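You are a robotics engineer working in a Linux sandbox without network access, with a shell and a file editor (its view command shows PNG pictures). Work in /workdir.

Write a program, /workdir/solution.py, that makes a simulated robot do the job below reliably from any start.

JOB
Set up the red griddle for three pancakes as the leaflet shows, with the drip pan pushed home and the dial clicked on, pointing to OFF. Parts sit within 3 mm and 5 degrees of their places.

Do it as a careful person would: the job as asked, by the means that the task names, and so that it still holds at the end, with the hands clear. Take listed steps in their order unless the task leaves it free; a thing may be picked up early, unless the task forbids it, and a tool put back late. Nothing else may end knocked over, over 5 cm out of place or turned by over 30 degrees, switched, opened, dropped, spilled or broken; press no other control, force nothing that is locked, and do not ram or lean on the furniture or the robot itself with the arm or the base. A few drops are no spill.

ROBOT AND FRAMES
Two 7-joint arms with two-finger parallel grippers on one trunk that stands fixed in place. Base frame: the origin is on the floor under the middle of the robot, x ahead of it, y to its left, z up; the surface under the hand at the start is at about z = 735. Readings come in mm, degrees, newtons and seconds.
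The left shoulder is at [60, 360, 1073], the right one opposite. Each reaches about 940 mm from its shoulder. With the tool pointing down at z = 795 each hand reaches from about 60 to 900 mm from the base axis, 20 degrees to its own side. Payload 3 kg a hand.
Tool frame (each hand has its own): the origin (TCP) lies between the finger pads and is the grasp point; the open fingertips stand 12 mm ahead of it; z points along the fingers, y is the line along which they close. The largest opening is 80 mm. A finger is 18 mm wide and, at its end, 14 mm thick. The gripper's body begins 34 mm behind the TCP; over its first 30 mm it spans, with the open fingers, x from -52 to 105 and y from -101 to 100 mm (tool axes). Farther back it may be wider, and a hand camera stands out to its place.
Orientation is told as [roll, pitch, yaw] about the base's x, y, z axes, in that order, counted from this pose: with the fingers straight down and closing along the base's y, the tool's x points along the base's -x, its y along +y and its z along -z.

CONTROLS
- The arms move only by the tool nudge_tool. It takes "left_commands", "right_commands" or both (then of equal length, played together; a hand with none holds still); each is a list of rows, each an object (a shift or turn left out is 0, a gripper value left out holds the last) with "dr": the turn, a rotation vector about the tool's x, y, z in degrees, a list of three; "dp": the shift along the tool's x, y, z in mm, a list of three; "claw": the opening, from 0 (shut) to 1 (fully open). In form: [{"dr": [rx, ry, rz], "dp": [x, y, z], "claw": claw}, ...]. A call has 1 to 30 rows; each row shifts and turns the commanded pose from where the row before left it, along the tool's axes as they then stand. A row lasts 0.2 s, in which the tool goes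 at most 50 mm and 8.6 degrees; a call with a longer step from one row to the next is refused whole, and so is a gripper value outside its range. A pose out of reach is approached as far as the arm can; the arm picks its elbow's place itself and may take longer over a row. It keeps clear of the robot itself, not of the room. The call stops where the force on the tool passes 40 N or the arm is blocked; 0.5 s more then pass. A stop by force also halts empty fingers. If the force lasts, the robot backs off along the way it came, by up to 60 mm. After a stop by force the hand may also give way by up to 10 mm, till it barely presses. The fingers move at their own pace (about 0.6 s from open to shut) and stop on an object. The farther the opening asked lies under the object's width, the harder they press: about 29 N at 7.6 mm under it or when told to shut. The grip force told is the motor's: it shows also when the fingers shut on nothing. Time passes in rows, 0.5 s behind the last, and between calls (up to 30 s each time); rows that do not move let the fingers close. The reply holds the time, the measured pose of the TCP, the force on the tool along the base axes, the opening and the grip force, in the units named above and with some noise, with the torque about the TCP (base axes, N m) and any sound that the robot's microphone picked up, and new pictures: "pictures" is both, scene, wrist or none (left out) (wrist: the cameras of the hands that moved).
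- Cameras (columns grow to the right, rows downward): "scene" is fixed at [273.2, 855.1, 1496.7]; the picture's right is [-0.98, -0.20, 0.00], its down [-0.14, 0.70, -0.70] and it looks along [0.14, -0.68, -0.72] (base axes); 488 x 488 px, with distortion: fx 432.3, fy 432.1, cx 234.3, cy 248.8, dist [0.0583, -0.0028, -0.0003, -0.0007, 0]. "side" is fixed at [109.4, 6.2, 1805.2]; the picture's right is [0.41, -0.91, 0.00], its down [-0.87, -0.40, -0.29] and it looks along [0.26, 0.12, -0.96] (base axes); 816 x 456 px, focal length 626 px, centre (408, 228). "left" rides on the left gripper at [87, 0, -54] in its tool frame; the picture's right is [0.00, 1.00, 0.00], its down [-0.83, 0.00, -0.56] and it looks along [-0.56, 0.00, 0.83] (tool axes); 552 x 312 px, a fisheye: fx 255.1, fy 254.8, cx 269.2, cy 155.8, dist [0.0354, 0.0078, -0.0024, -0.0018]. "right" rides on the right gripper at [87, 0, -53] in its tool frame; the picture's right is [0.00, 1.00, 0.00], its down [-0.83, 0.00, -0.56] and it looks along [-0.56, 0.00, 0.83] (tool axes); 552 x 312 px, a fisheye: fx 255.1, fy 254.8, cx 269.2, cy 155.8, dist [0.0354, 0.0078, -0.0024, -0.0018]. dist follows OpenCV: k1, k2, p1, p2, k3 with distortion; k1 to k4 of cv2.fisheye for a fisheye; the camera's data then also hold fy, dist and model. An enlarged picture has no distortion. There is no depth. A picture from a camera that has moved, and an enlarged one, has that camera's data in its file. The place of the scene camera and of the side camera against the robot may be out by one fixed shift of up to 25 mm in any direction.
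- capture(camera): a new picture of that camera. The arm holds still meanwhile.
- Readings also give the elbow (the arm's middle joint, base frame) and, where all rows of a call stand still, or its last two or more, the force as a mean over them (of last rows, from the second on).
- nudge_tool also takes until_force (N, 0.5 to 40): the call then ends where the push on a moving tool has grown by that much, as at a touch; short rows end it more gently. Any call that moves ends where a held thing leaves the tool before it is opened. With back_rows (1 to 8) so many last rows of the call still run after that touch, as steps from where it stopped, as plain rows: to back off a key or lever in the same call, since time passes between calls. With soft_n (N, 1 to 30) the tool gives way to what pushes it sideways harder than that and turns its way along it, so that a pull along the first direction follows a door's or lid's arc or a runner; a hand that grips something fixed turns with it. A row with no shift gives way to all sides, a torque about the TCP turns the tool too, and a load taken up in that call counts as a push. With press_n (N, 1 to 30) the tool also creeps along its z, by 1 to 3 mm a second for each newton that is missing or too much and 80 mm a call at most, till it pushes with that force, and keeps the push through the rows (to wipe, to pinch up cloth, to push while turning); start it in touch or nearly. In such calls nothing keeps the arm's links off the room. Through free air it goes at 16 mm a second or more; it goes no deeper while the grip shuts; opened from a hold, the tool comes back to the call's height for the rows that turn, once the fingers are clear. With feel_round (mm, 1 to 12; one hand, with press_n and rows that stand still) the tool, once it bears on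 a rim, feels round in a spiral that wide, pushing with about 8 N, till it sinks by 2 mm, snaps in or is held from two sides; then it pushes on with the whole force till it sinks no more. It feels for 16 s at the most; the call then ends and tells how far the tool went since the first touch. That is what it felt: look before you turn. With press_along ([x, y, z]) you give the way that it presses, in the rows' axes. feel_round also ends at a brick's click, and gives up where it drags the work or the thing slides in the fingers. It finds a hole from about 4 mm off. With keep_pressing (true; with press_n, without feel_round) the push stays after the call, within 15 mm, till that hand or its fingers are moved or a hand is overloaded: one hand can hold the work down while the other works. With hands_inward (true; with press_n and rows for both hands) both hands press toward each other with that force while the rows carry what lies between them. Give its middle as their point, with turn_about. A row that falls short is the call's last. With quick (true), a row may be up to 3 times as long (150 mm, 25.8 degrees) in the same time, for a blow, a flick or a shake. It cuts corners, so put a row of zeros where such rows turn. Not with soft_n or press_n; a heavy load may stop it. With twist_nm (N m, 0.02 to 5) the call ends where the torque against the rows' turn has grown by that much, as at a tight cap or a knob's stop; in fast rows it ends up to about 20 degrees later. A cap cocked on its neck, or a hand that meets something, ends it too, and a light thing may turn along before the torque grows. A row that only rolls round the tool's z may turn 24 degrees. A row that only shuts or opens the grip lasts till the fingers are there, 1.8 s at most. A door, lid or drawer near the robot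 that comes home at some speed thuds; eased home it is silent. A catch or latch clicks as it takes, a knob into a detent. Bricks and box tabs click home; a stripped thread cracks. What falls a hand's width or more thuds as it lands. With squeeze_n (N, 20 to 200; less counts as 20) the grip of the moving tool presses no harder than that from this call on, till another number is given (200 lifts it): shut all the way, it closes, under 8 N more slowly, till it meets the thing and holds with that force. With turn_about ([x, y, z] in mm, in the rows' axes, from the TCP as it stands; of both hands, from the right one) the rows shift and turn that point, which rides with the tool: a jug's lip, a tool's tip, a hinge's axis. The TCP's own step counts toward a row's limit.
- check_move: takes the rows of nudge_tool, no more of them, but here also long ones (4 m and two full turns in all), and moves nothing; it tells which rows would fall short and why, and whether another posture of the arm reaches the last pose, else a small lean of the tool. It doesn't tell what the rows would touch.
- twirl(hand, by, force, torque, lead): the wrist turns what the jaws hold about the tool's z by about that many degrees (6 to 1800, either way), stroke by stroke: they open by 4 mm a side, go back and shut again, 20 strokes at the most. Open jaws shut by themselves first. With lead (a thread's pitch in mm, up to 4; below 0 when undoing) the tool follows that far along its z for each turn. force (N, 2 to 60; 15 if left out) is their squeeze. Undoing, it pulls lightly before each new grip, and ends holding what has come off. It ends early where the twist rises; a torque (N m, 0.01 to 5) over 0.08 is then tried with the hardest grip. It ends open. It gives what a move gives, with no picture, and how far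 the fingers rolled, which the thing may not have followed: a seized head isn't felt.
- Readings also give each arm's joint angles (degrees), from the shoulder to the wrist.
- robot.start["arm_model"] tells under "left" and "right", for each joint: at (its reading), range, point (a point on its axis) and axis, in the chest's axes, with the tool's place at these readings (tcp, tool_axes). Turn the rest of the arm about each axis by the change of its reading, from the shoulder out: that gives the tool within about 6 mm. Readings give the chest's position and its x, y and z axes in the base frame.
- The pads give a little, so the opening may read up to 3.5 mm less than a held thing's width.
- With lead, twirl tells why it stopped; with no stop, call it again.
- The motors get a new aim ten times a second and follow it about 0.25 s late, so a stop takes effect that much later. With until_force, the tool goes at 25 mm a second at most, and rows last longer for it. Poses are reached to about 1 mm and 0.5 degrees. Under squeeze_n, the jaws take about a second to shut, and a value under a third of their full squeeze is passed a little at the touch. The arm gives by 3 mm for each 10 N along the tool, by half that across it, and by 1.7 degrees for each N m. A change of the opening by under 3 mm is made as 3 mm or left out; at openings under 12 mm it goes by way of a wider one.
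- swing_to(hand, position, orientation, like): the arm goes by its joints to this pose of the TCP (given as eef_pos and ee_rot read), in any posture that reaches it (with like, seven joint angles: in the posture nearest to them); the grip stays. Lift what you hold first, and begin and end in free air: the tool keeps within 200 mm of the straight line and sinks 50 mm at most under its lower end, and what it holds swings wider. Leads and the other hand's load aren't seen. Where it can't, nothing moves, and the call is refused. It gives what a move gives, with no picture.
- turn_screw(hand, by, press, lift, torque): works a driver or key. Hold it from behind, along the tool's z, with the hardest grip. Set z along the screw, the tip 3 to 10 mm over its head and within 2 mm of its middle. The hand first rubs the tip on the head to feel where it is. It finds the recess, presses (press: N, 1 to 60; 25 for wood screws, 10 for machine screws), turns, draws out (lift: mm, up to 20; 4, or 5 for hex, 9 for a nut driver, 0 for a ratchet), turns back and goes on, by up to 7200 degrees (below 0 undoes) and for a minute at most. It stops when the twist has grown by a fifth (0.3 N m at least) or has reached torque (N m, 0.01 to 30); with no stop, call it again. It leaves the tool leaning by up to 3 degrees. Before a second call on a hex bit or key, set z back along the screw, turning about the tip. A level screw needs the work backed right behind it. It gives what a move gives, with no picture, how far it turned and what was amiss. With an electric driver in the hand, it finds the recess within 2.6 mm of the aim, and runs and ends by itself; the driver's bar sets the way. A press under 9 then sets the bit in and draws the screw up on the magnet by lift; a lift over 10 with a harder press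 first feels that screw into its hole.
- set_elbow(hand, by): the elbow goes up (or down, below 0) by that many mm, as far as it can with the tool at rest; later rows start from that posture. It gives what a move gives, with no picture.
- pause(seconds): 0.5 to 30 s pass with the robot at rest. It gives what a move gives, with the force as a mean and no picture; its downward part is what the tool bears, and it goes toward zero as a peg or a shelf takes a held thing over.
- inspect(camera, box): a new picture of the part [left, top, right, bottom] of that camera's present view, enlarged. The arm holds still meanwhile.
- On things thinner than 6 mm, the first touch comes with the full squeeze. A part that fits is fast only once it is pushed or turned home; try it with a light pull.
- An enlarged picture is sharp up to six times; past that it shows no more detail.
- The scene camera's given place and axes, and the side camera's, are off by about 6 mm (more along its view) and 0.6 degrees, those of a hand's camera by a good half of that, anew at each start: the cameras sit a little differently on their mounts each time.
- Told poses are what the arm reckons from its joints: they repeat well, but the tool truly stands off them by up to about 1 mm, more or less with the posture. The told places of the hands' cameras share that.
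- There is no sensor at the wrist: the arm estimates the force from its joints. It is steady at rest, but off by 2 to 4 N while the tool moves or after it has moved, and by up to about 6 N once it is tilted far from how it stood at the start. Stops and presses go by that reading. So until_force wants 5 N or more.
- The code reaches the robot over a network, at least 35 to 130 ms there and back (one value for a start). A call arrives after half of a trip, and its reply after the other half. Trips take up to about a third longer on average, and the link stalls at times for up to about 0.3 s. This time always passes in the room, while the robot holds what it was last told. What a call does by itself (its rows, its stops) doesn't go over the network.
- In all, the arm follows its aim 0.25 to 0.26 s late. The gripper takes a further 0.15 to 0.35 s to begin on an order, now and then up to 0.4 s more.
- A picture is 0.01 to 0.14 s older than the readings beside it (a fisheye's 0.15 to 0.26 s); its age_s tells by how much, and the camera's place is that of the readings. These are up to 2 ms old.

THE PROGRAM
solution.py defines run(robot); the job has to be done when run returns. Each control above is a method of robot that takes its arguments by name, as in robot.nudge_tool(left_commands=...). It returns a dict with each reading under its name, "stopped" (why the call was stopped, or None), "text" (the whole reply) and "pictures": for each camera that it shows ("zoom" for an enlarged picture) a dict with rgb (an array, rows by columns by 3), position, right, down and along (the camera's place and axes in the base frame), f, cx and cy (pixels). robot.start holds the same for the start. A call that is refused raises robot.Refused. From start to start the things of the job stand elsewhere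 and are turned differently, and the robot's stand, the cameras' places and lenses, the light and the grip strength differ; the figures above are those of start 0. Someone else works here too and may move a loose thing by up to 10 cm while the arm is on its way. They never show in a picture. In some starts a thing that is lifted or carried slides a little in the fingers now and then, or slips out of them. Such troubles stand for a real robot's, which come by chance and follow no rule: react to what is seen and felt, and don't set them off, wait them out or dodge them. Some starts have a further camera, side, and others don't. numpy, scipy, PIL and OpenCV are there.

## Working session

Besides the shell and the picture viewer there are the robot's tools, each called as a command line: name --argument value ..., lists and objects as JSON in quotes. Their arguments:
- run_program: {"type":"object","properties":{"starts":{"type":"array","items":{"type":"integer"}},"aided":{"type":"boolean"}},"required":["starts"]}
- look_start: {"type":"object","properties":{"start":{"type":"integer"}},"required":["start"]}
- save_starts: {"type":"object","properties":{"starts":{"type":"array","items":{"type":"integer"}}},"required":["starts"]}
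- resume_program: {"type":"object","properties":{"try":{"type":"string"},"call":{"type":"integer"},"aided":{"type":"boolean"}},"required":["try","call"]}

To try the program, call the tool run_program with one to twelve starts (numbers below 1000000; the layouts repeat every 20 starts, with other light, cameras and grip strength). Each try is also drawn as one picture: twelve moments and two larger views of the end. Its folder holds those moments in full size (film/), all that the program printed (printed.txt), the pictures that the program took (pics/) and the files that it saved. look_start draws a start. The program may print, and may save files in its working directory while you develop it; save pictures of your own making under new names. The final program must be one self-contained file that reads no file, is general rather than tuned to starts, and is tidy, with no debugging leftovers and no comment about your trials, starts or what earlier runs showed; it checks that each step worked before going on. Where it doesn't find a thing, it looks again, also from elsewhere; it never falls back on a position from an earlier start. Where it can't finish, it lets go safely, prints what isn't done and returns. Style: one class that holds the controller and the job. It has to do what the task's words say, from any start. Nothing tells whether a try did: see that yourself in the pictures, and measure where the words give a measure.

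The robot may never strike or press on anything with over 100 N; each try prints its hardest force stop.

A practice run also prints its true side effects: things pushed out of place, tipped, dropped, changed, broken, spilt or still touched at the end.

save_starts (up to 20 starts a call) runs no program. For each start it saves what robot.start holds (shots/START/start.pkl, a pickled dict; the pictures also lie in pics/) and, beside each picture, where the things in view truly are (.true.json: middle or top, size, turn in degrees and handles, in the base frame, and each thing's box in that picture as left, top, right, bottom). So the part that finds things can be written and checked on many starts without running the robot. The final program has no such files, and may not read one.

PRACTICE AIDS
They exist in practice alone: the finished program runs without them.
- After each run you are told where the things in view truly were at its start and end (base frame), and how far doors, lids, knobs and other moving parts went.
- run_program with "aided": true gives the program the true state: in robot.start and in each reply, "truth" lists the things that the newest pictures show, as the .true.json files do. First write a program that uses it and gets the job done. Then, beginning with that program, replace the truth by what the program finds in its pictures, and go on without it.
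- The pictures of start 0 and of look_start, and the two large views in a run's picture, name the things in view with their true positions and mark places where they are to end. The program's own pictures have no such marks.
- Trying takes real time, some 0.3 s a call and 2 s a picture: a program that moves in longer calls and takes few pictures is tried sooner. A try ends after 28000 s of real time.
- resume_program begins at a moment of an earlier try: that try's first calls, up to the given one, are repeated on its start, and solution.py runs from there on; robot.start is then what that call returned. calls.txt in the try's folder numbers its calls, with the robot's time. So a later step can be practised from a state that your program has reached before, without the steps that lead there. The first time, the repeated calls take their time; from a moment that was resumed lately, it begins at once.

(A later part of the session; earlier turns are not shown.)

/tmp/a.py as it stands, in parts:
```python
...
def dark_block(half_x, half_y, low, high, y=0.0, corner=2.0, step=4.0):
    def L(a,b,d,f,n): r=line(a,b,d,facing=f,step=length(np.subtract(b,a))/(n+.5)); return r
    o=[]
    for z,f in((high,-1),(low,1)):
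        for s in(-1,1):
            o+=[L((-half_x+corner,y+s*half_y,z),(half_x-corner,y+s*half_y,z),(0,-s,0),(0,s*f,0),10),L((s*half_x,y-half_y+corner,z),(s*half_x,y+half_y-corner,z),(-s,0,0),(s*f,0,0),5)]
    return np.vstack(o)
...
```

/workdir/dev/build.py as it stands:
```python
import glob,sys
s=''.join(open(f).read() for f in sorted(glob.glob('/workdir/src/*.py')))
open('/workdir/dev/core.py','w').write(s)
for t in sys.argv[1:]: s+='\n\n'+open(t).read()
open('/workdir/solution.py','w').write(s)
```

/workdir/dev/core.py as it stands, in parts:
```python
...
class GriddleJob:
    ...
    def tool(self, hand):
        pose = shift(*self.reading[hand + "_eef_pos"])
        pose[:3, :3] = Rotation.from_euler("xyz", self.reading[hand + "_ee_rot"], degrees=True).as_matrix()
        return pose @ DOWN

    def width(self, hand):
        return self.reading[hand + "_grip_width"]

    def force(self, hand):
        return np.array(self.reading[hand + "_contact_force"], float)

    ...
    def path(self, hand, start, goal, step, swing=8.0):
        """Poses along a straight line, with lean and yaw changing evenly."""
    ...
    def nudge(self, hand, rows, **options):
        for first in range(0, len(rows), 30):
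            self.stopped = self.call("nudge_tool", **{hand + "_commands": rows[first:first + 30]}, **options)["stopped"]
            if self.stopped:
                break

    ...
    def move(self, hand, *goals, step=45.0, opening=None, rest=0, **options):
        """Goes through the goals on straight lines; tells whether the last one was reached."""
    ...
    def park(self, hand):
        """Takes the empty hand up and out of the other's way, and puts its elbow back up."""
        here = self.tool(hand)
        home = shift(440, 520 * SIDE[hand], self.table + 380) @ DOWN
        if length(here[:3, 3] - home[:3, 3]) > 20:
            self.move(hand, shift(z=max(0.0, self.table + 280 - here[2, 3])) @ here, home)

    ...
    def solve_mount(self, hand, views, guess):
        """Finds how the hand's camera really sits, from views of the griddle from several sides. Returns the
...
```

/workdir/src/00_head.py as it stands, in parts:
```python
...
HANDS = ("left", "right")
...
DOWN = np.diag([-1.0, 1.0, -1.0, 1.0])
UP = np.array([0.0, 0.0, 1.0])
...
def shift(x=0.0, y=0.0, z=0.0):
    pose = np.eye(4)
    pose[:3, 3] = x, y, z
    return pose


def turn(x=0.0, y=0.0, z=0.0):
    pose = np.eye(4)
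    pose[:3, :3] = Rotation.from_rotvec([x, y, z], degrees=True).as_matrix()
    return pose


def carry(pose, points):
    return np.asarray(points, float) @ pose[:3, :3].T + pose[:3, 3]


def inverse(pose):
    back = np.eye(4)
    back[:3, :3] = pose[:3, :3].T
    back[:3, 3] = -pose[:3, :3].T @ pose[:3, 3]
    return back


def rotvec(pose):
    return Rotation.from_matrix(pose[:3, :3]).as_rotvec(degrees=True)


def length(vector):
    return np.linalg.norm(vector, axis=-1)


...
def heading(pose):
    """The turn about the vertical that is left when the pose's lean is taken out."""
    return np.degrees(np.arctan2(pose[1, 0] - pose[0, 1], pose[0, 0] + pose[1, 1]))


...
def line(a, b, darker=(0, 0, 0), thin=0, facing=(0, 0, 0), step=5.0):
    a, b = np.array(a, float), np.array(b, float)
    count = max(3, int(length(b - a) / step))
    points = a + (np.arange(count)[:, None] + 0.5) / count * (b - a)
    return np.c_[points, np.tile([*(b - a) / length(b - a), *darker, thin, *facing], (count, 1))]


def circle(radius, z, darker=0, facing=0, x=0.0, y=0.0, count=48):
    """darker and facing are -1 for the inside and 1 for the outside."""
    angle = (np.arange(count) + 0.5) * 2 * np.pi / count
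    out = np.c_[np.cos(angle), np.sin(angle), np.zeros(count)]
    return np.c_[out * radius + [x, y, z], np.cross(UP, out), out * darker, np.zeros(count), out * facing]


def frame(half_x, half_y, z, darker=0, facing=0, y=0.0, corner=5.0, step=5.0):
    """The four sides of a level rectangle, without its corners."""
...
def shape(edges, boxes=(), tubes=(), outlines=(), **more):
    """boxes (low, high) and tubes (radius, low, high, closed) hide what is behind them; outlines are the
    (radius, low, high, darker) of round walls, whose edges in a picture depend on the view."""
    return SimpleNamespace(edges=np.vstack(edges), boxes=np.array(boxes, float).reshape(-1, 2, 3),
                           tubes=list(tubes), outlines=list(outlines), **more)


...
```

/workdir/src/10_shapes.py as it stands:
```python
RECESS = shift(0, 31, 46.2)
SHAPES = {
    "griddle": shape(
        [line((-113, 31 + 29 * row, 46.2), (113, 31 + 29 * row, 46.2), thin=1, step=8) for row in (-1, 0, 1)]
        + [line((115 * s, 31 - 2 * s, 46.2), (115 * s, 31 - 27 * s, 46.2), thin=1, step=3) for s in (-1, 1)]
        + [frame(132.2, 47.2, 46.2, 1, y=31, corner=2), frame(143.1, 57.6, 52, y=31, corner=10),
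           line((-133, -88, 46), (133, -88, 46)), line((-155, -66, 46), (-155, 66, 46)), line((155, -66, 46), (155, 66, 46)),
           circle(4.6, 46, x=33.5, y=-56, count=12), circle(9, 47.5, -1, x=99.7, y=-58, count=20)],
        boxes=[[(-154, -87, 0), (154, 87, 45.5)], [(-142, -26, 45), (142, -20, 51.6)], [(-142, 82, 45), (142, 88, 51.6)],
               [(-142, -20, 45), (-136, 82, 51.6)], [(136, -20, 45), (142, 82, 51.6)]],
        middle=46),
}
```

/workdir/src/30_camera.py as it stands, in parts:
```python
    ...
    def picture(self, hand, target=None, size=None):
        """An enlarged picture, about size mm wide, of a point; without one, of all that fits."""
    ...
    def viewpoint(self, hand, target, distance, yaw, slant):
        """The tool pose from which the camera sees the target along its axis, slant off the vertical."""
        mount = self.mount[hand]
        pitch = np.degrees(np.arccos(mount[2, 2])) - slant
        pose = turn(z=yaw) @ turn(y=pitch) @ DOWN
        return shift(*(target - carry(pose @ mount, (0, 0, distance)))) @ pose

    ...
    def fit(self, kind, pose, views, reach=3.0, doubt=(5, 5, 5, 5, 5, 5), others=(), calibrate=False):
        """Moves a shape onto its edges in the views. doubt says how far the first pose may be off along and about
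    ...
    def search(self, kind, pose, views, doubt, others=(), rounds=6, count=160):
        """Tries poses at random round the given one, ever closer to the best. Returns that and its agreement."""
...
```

View /tmp/a.png

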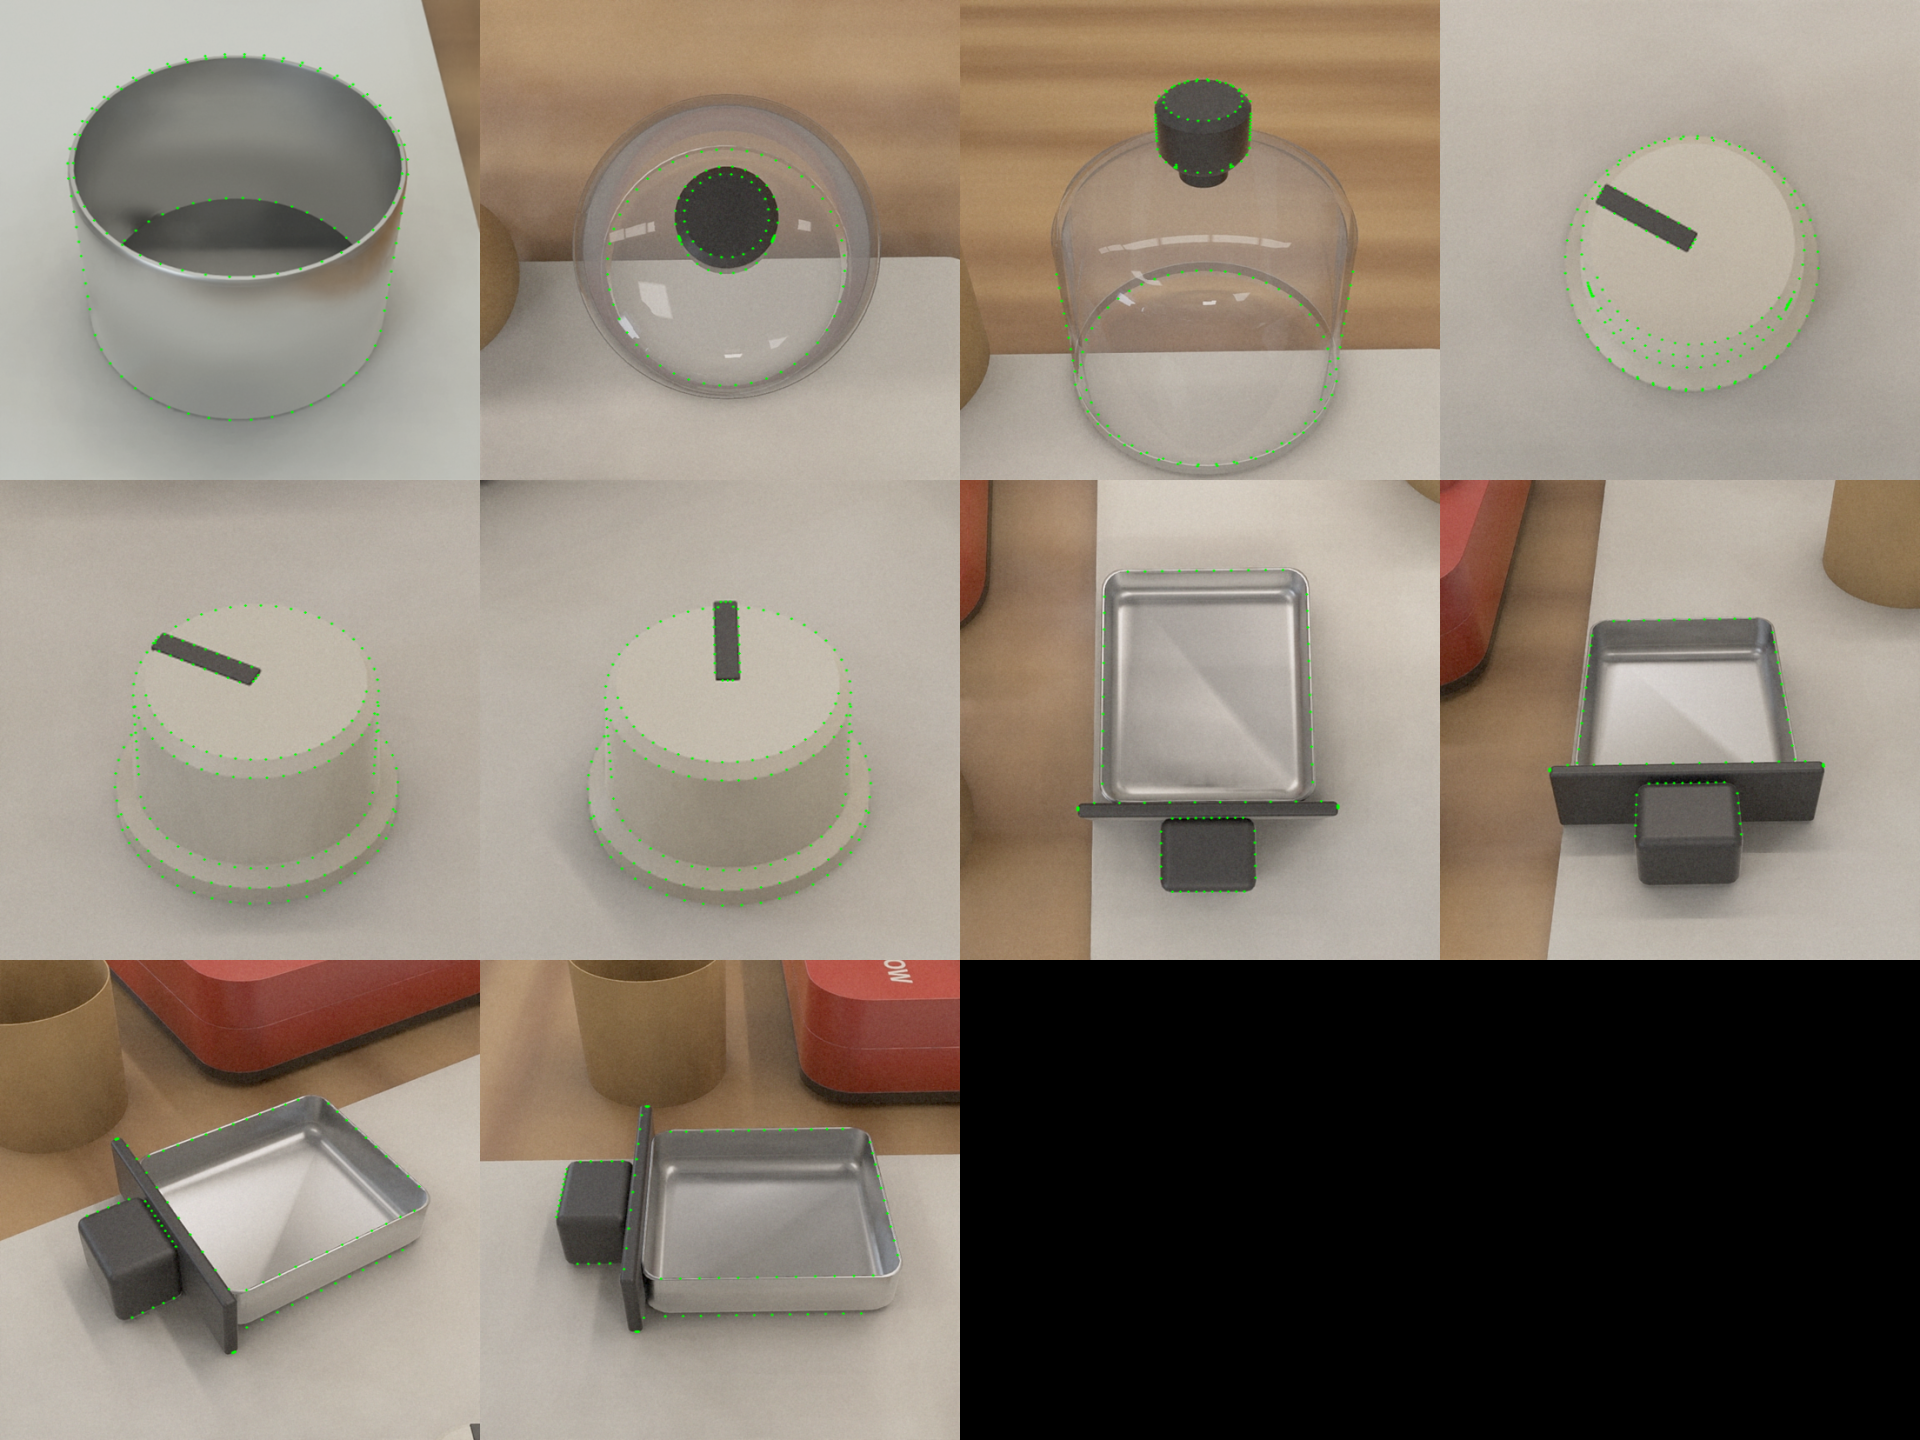

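```bash
cd /workdir; python3 - <<'E'
s=open('src/10_shapes.py').read()
s=s.replace("RECESS = shift(0, 31, 46.2)\n","RECESS = shift(0, 31, 46.2)\nSEATS = [shift(x, -5, 5) for x in (-86, 0, 86)]\nSLOT = shift(-70, -66, 8)\nSHAFT = shift(99.7, -58, 47.5)\n")
s=s.replace('''        middle=46),
}''','''        middle=46),
    "plate": shape(
        [frame(135, 50, 5, 0, -1, step=7), frame(135, 50, 0, 0, 1, step=7),
         line((-125, 48.7, 29.7), (125, 48.7, 29.7), (0, -1, 0), facing=(0, -1, 0), step=8),
         line((-125, 45, 5), (125, 45, 5), (0, 1, 0), facing=(0, -1, 0), step=8)]
        + [circle(radius, z, darker, facing, seat[0, 3], seat[1, 3], 28) for seat in SEATS
           for radius, z, darker, facing in ((34.6, 9, 1, 1), (34.6, 5, -1, 1), (33, 9, -1, -1), (31.8, 5, 1, -1))],
        boxes=[[(-134.5, -49.5, 0.3), (134.5, 49.5, 4.7)], [(-130, 45.5, 4), (130, 48.3, 29.3)]],
        middle=5),
    "ring": shape(
        [circle(29.9, 40, -1), circle(30.9, 40, 0, -1), circle(29.9, 0, 0, -1), circle(30.9, 0, 0, 1)],
        tubes=[(30.4, 0.3, 39.6, False)], outlines=[(30.9, 2, 38, 0)], middle=30),
    "collar": shape(
        [circle(28, 52, -1), circle(28.5, 52, 0, -1), circle(28, 0, 0, -1), circle(28.5, 0, 0, 1)],
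        tubes=[(28.25, 0.2, 51.7, False)], outlines=[(28.5, 2, 50, 0)], middle=40),
    "cover": shape(
        [circle(37.4, 0), circle(37.5, 3.5, 0, -1), circle(11, 88.4, -1, -1, count=40), circle(11, 78, -1, 1, count=40)],
        tubes=[(10.5, 78.5, 88, True)], outlines=[(39, 4, 48, 0), (11, 79, 87, -1)], middle=70),
    "pan": shape(
        [line((29.4 * s, -18, 16), (29.4 * s, 41, 16), step=4) for s in (-1, 1)]
        + [line((-25, 45.4, 16), (25, 45.4, 16), step=4), dark_block(34.9, 1.6, 0.5, 22, -23.6, 1), dark_block(12.8, 9.8, 3, 19, -35.8)],
        boxes=[[(-34.5, -24.8, 0.9), (34.5, -22.4, 21.6)], [(-12.4, -45.2, 3.4), (12.4, -24, 18.6)], [(-29, -22, 0.5), (29, 45, 15)]],
        middle=16),
    "dial": shape(
        [circle(15.9, 0, 0, 1, count=32), circle(15.9, 2.6, count=32), circle(13.2, 2.6, -1, 1, count=32),
         circle(13.1, 16.7, count=32), circle(11.9, 18, 0, 1, count=32),
         line((-0.8, 0, 18.2), (0.8, 0, 18.2), (0, 1, 0)), line((-0.8, 12.4, 18.2), (0.8, 12.4, 18.2), (0, -1, 0))]
        + [line((1.3 * s, 0.5, 18.2), (1.3 * s, 12, 18.2), (-s, 0, 0), step=0.8) for s in (-1, 1)],
        tubes=[(12.8, 0, 16.3, True), (15.6, 0.2, 2.3, True)], outlines=[(13.15, 4, 16, 0)], middle=14),
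}''')
open('src/10_shapes.py','w').write(s)
E
cat > dev/t_exp.py <<'E'
import pickle,time
np.set_printoptions(precision=1,suppress=True,linewidth=200)
LOG=open('log.txt','w')
def log(*a): print(*a,file=LOG,flush=True)
def desc(p): return f"({p[0,3]:.1f},{p[1,3]:.1f},{p[2,3]:.1f}) yaw {heading(p):.1f} tilt {rotvec(p@turn(z=-heading(p)))[:2]}"
def run(robot):
    j=GriddleJob(robot); V={}
    def say(n,h):
        r=j.reading; log(n,h,desc(j.tool(h)@DOWN),'w',j.width(h),'g',r[h+'_grip_force'],'F',j.force(h),'M',r[h+'_moment'],'stop',j.stopped,[l for l in r['text'].split('\n') if 'sound' in l or 'heard' in l or 'felt' in l or 'feel' in l])
    def truth(name,near):
        c=[t for t in j.reading.get('truth') or [] if name in t['name']]
        return min(c,key=lambda t:length(np.array(t['centre'])-near[:3,3])) if c else None
    def keep(n,v): V[n]=SimpleNamespace(**dict(vars(v),cache={})); pickle.dump(V,open('views.pkl','wb')); return v
    G=np.array([506,177,781.]); g=shift(506,177,735)@turn(z=-89.5); GG={}
    j.park('right')
    for h in HANDS:
        vs=[]
        for yaw,slant in ([(0,10),(70,15),(0,35),(-70,15)] if h=='left' else [(0,30),(60,40),(110,30),(60,15)]):
            j.move(h,j.viewpoint(h,G,320,yaw,slant),rest=2); vs.append(j.picture(h,G,350))
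        GG[h]=j.solve_mount(h,vs,g); j.park(h); log(h,desc(GG[h]))
    V['me']=j.mount_error; V['GG']=GG
    def cycle(n,h,kind,pose,grip,opening,place,size,lift=70,squeeze=200,drop=0,under=()):
        t=pose@grip; mid=carry(pose,SHAPES[kind].middle*UP*0.7)
        j.move(h,shift(z=1000-j.tool(h)[2,3])@j.tool(h),shift(z=1000-t[2,3])@t,shift(z=130)@t,opening=80,rest=2); a=keep(n+'_a',j.picture(h,mid,size))
        j.move(h,shift(z=50)@t,rest=2); b=keep(n+'_b',j.picture(h,mid,size))
        d=(3,3,2,3,3,3)
        pose,sh=j.fit(kind,j.search(kind,pose,[a,b],d)[0],[a,b],2,d); log(n,'found',desc(pose),round(sh,2),truth(kind,pose))
        t=pose@grip
        j.move(h,shift(z=30)@t,opening=opening,rest=3); j.move(h,t,until_force=8); say(n+' down',h)
        j.nudge(h,[{'claw':0},{},{},{}],squeeze_n=squeeze); say(n+' shut',h)
        held=inverse(j.tool(h))@pose
        j.move(h,shift(z=lift)@t,step=20,rest=3); say(n+' lifted',h)
        v=keep(n+'_held',j.picture(h,carry(j.tool(h)@held,SHAPES[kind].middle*UP*0.7),size))
        p,sh=j.fit(kind,j.search(kind,j.tool(h)@held,[v],(2,2,2,2,2,2))[0],[v],2,(2,2,2,3,3,3)); log(n,'slid',desc(inverse(j.tool(h)@held)@p),round(sh,2),truth(kind,p),desc(p))
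        held=inverse(j.tool(h))@p; V[n+'_in']=held
        goal=GG[h]@place; t=goal@inverse(held)
        j.move(h,shift(z=960-j.tool(h)[2,3])@j.tool(h),shift(z=960-t[2,3])@t,step=30); say(n+' over',h)
        return goal,held
    def hover(n,h,kind,goal,held,off,size):
        j.move(h,goal@shift(*off)@inverse(held),step=25,rest=3)
        v=keep(n+'_hover',j.picture(h,carry(j.tool(h)@held,SHAPES[kind].middle*UP*0.5),size)); w=keep(n+'_wide',j.picture(h))
        p,sh=j.fit(kind,j.tool(h)@held,[v],2,(2,2,2,3,3,3)); log(n,'slid2',desc(inverse(j.tool(h)@held)@p),round(sh,2))
        return inverse(j.tool(h))@p
    def leave(n,h,kind,goal,opening,size):
        j.nudge(h,[{'claw':opening/80},{},{},{}]); say(n+' open',h)
        j.move(h,shift(z=70)@j.tool(h),step=20,rest=2); v=keep(n+'_after',j.picture(h,carry(goal,SHAPES[kind].middle*UP*0.5),size))
        p,sh=j.fit(kind,j.search(kind,goal,[v],(2,2,2,2,2,2))[0],[v],2,(2,2,2,3,3,3)); log(n,'after',desc(inverse(goal)@p),round(sh,2),truth(kind,goal),desc(goal))
    h='left'
    goal,held=cycle('plate',h,'plate',shift(445,555,743),shift(0,47,22.5)@DOWN,20,RECESS,400)
    held=hover('plate',h,'plate',goal,held,(0,0,16),400)
    j.move(h,goal@shift(z=-2)@inverse(held),step=2,until_force=6); say('plate set',h); log(desc(inverse(goal)@j.tool(h)@held))
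    leave('plate',h,'plate',goal,14,400)
    for i,(x,y,z) in enumerate([(344,291,735),(393,418,743),(575,421,743)]):
        n=f'ring{i}'; goal,held=cycle(n,h,'ring',shift(x,y,z)@turn(z=-90),shift(0,0,35)@turn(z=90)@DOWN,80,RECESS@SEATS[i],110)
        held=hover(n,h,'ring',goal,held,(0,0,14),130)
        j.move(h,goal@shift(z=-2)@inverse(held),step=3,until_force=6); say(n+' set',h); log(desc(inverse(goal)@j.tool(h)@held))
        leave(n,h,'ring',goal,70,120)
    j.park(h); h='right'
    for i,(x,y,z) in enumerate([(362,53,735),(486,-133,743),(605,-96,743)]):
        grip=shift(0,0,52)@turn(z=90)@DOWN if i<2 else shift(28.2,0,53)@turn(z=90)@DOWN
        n=f'collar{i}'; goal,held=cycle(n,h,'collar',shift(x,y,z)@turn(z=-90),grip,80 if i<2 else 24,RECESS@SEATS[i],110,squeeze=[20,200,20][i])
        held=hover(n,h,'collar',goal,held,(0,0,48),130)
        j.move(h,goal@shift(z=2)@inverse(held),step=4,until_force=6); say(n+' set',h); log(desc(inverse(goal)@j.tool(h)@held))
        leave(n,h,'collar',goal,68 if i<2 else 14,120)
    for i,p in enumerate([shift(268,-147,786)@turn(y=-11)@shift(z=-45),shift(440,-288,786)@turn(x=10)@shift(z=-45),shift(607,-190,743)]):
        n=f'cover{i}'; goal,held=cycle(n,h,'cover',p@turn(z=-90),shift(0,0,85)@turn(z=90)@DOWN,50,RECESS@SEATS[i],150)
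        held=hover(n,h,'cover',goal,held,(0,0,60),170)
        j.move(h,goal@shift(z=-2)@inverse(held),step=4,until_force=6); say(n+' set',h); log(desc(inverse(goal)@j.tool(h)@held))
        leave(n,h,'cover',goal,40,160)
    n='pan'; goal,held=cycle(n,h,'pan',shift(388,-47,743)@turn(z=-90),shift(0,-37,15)@turn(z=90)@DOWN,46,SLOT@shift(y=-80),130)
    held=hover(n,h,'pan',goal,held,(0,0,1.5),150); goal=GG[h]@SLOT
    for y in(-62,-40,-20,-8,5):
        j.move(h,goal@shift(0,y,1.2)@inverse(held),step=3,until_force=25); say(n+' in',h); log(desc(inverse(goal)@j.tool(h)@held)); log(j.reading['text'] if y==5 else '')
    leave(n,h,'pan',goal,40,150)
    n='dial'; goal,held=cycle(n,h,'dial',shift(388,-143,743)@turn(z=-29),shift(0,0,17.5)@turn(z=90)@turn(y=-15)@DOWN,50,SHAFT,60)
    held=hover(n,h,'dial',goal,held,(0,0,22),80)
    for z in (12,8,4,0,-5):
        j.move(h,goal@shift(z=z)@inverse(held),step=2,until_force=25); say(n+' set',h); log(desc(inverse(goal)@j.tool(h)@held))
    log(j.reading['text'])
    leave(n,h,'dial',goal,40,70)
    j.park(h)
E
python3 dev/build.py dev/t_exp.py; python3 - <<'E'
import sys; sys.path.insert(0,'/workdir/dev')
from ol import *
print((turn(y=-15)@DOWN)[:3,2])
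E
```

```text
[ 0.26  0.   -0.97]
```

run_program --starts '[0]' --aided true

```text
start 0: the program ran to its end; ended at 360 s after 233 calls; force stops 0; side effects: griddle collar0 broken; griddle collar1 broken; picture: runs/006_start0/film.png
truly, at the start (base frame, mm): red griddle middle [506.0, 177.0, 765.0], turned -89.0 degrees; griddle plate middle [445.0, 555.0, 758.0], turned 0.0 degrees; pancake ring middle [344.0, 291.0, 755.0], turned -49.0 degrees; paper collar middle [362.0, 53.0, 761.0], turned -3.0 degrees; steam cover middle [268.0, -147.0, 786.0], turned 104.0 degrees; pancake ring middle [393.0, 418.0, 763.0], turned -115.0 degrees; paper collar middle [486.0, -133.0, 769.0], turned 116.0 degrees; steam cover middle [440.0, -288.0, 786.0], turned -164.0 degrees; pancake ring middle [575.0, 421.0, 763.0], turned -90.0 degrees; paper collar middle [605.0, -96.0, 769.0], turned -15.0 degrees; steam cover middle [607.0, -190.0, 788.0], turned 174.0 degrees; drip pan middle [388.0, -47.0, 754.0], turned -90.0 degrees; heat dial middle [388.0, -143.0, 752.0], turned -29.0 degrees; leaflet middle [755.0, 185.0, 868.0], turned -94.0 degrees; white prep board middle [445.0, -143.0, 739.0], turned -90.0 degrees; beater whisk middle [685.0, -361.0, 819.0], turned -90.0 degrees
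truly, at the end (base frame, mm): red griddle middle [512.0, 177.0, 765.0], turned -91.0 degrees; griddle plate middle [542.0, 178.0, 796.0], turned -91.0 degrees; pancake ring middle [538.0, 263.0, 806.0], turned -50.0 degrees; paper collar middle [539.0, 261.0, 812.0], turned -8.0 degrees; steam cover middle [538.0, 263.0, 831.0], turned 103.0 degrees; pancake ring middle [537.0, 178.0, 806.0], turned -116.0 degrees; paper collar middle [537.0, 177.0, 812.0], turned 116.0 degrees; steam cover middle [537.0, 177.0, 831.0], turned -163.0 degrees; pancake ring middle [535.0, 92.0, 806.0], turned -91.0 degrees; paper collar middle [605.0, -94.0, 769.0], turned -15.0 degrees; steam cover middle [608.0, -174.0, 788.0], turned 173.0 degrees; drip pan middle [446.0, 248.0, 756.0], turned -91.0 degrees; heat dial middle [452.0, 78.0, 792.0], turned -89.0 degrees; beater jar middle [585.0, -545.0, 791.0], turned -90.0 degrees; white prep board middle [445.0, 493.0, 739.0], turned -90.0 degrees; wooden crank knob middle [560.0, -440.0, 753.0], turned -90.0 degrees
```

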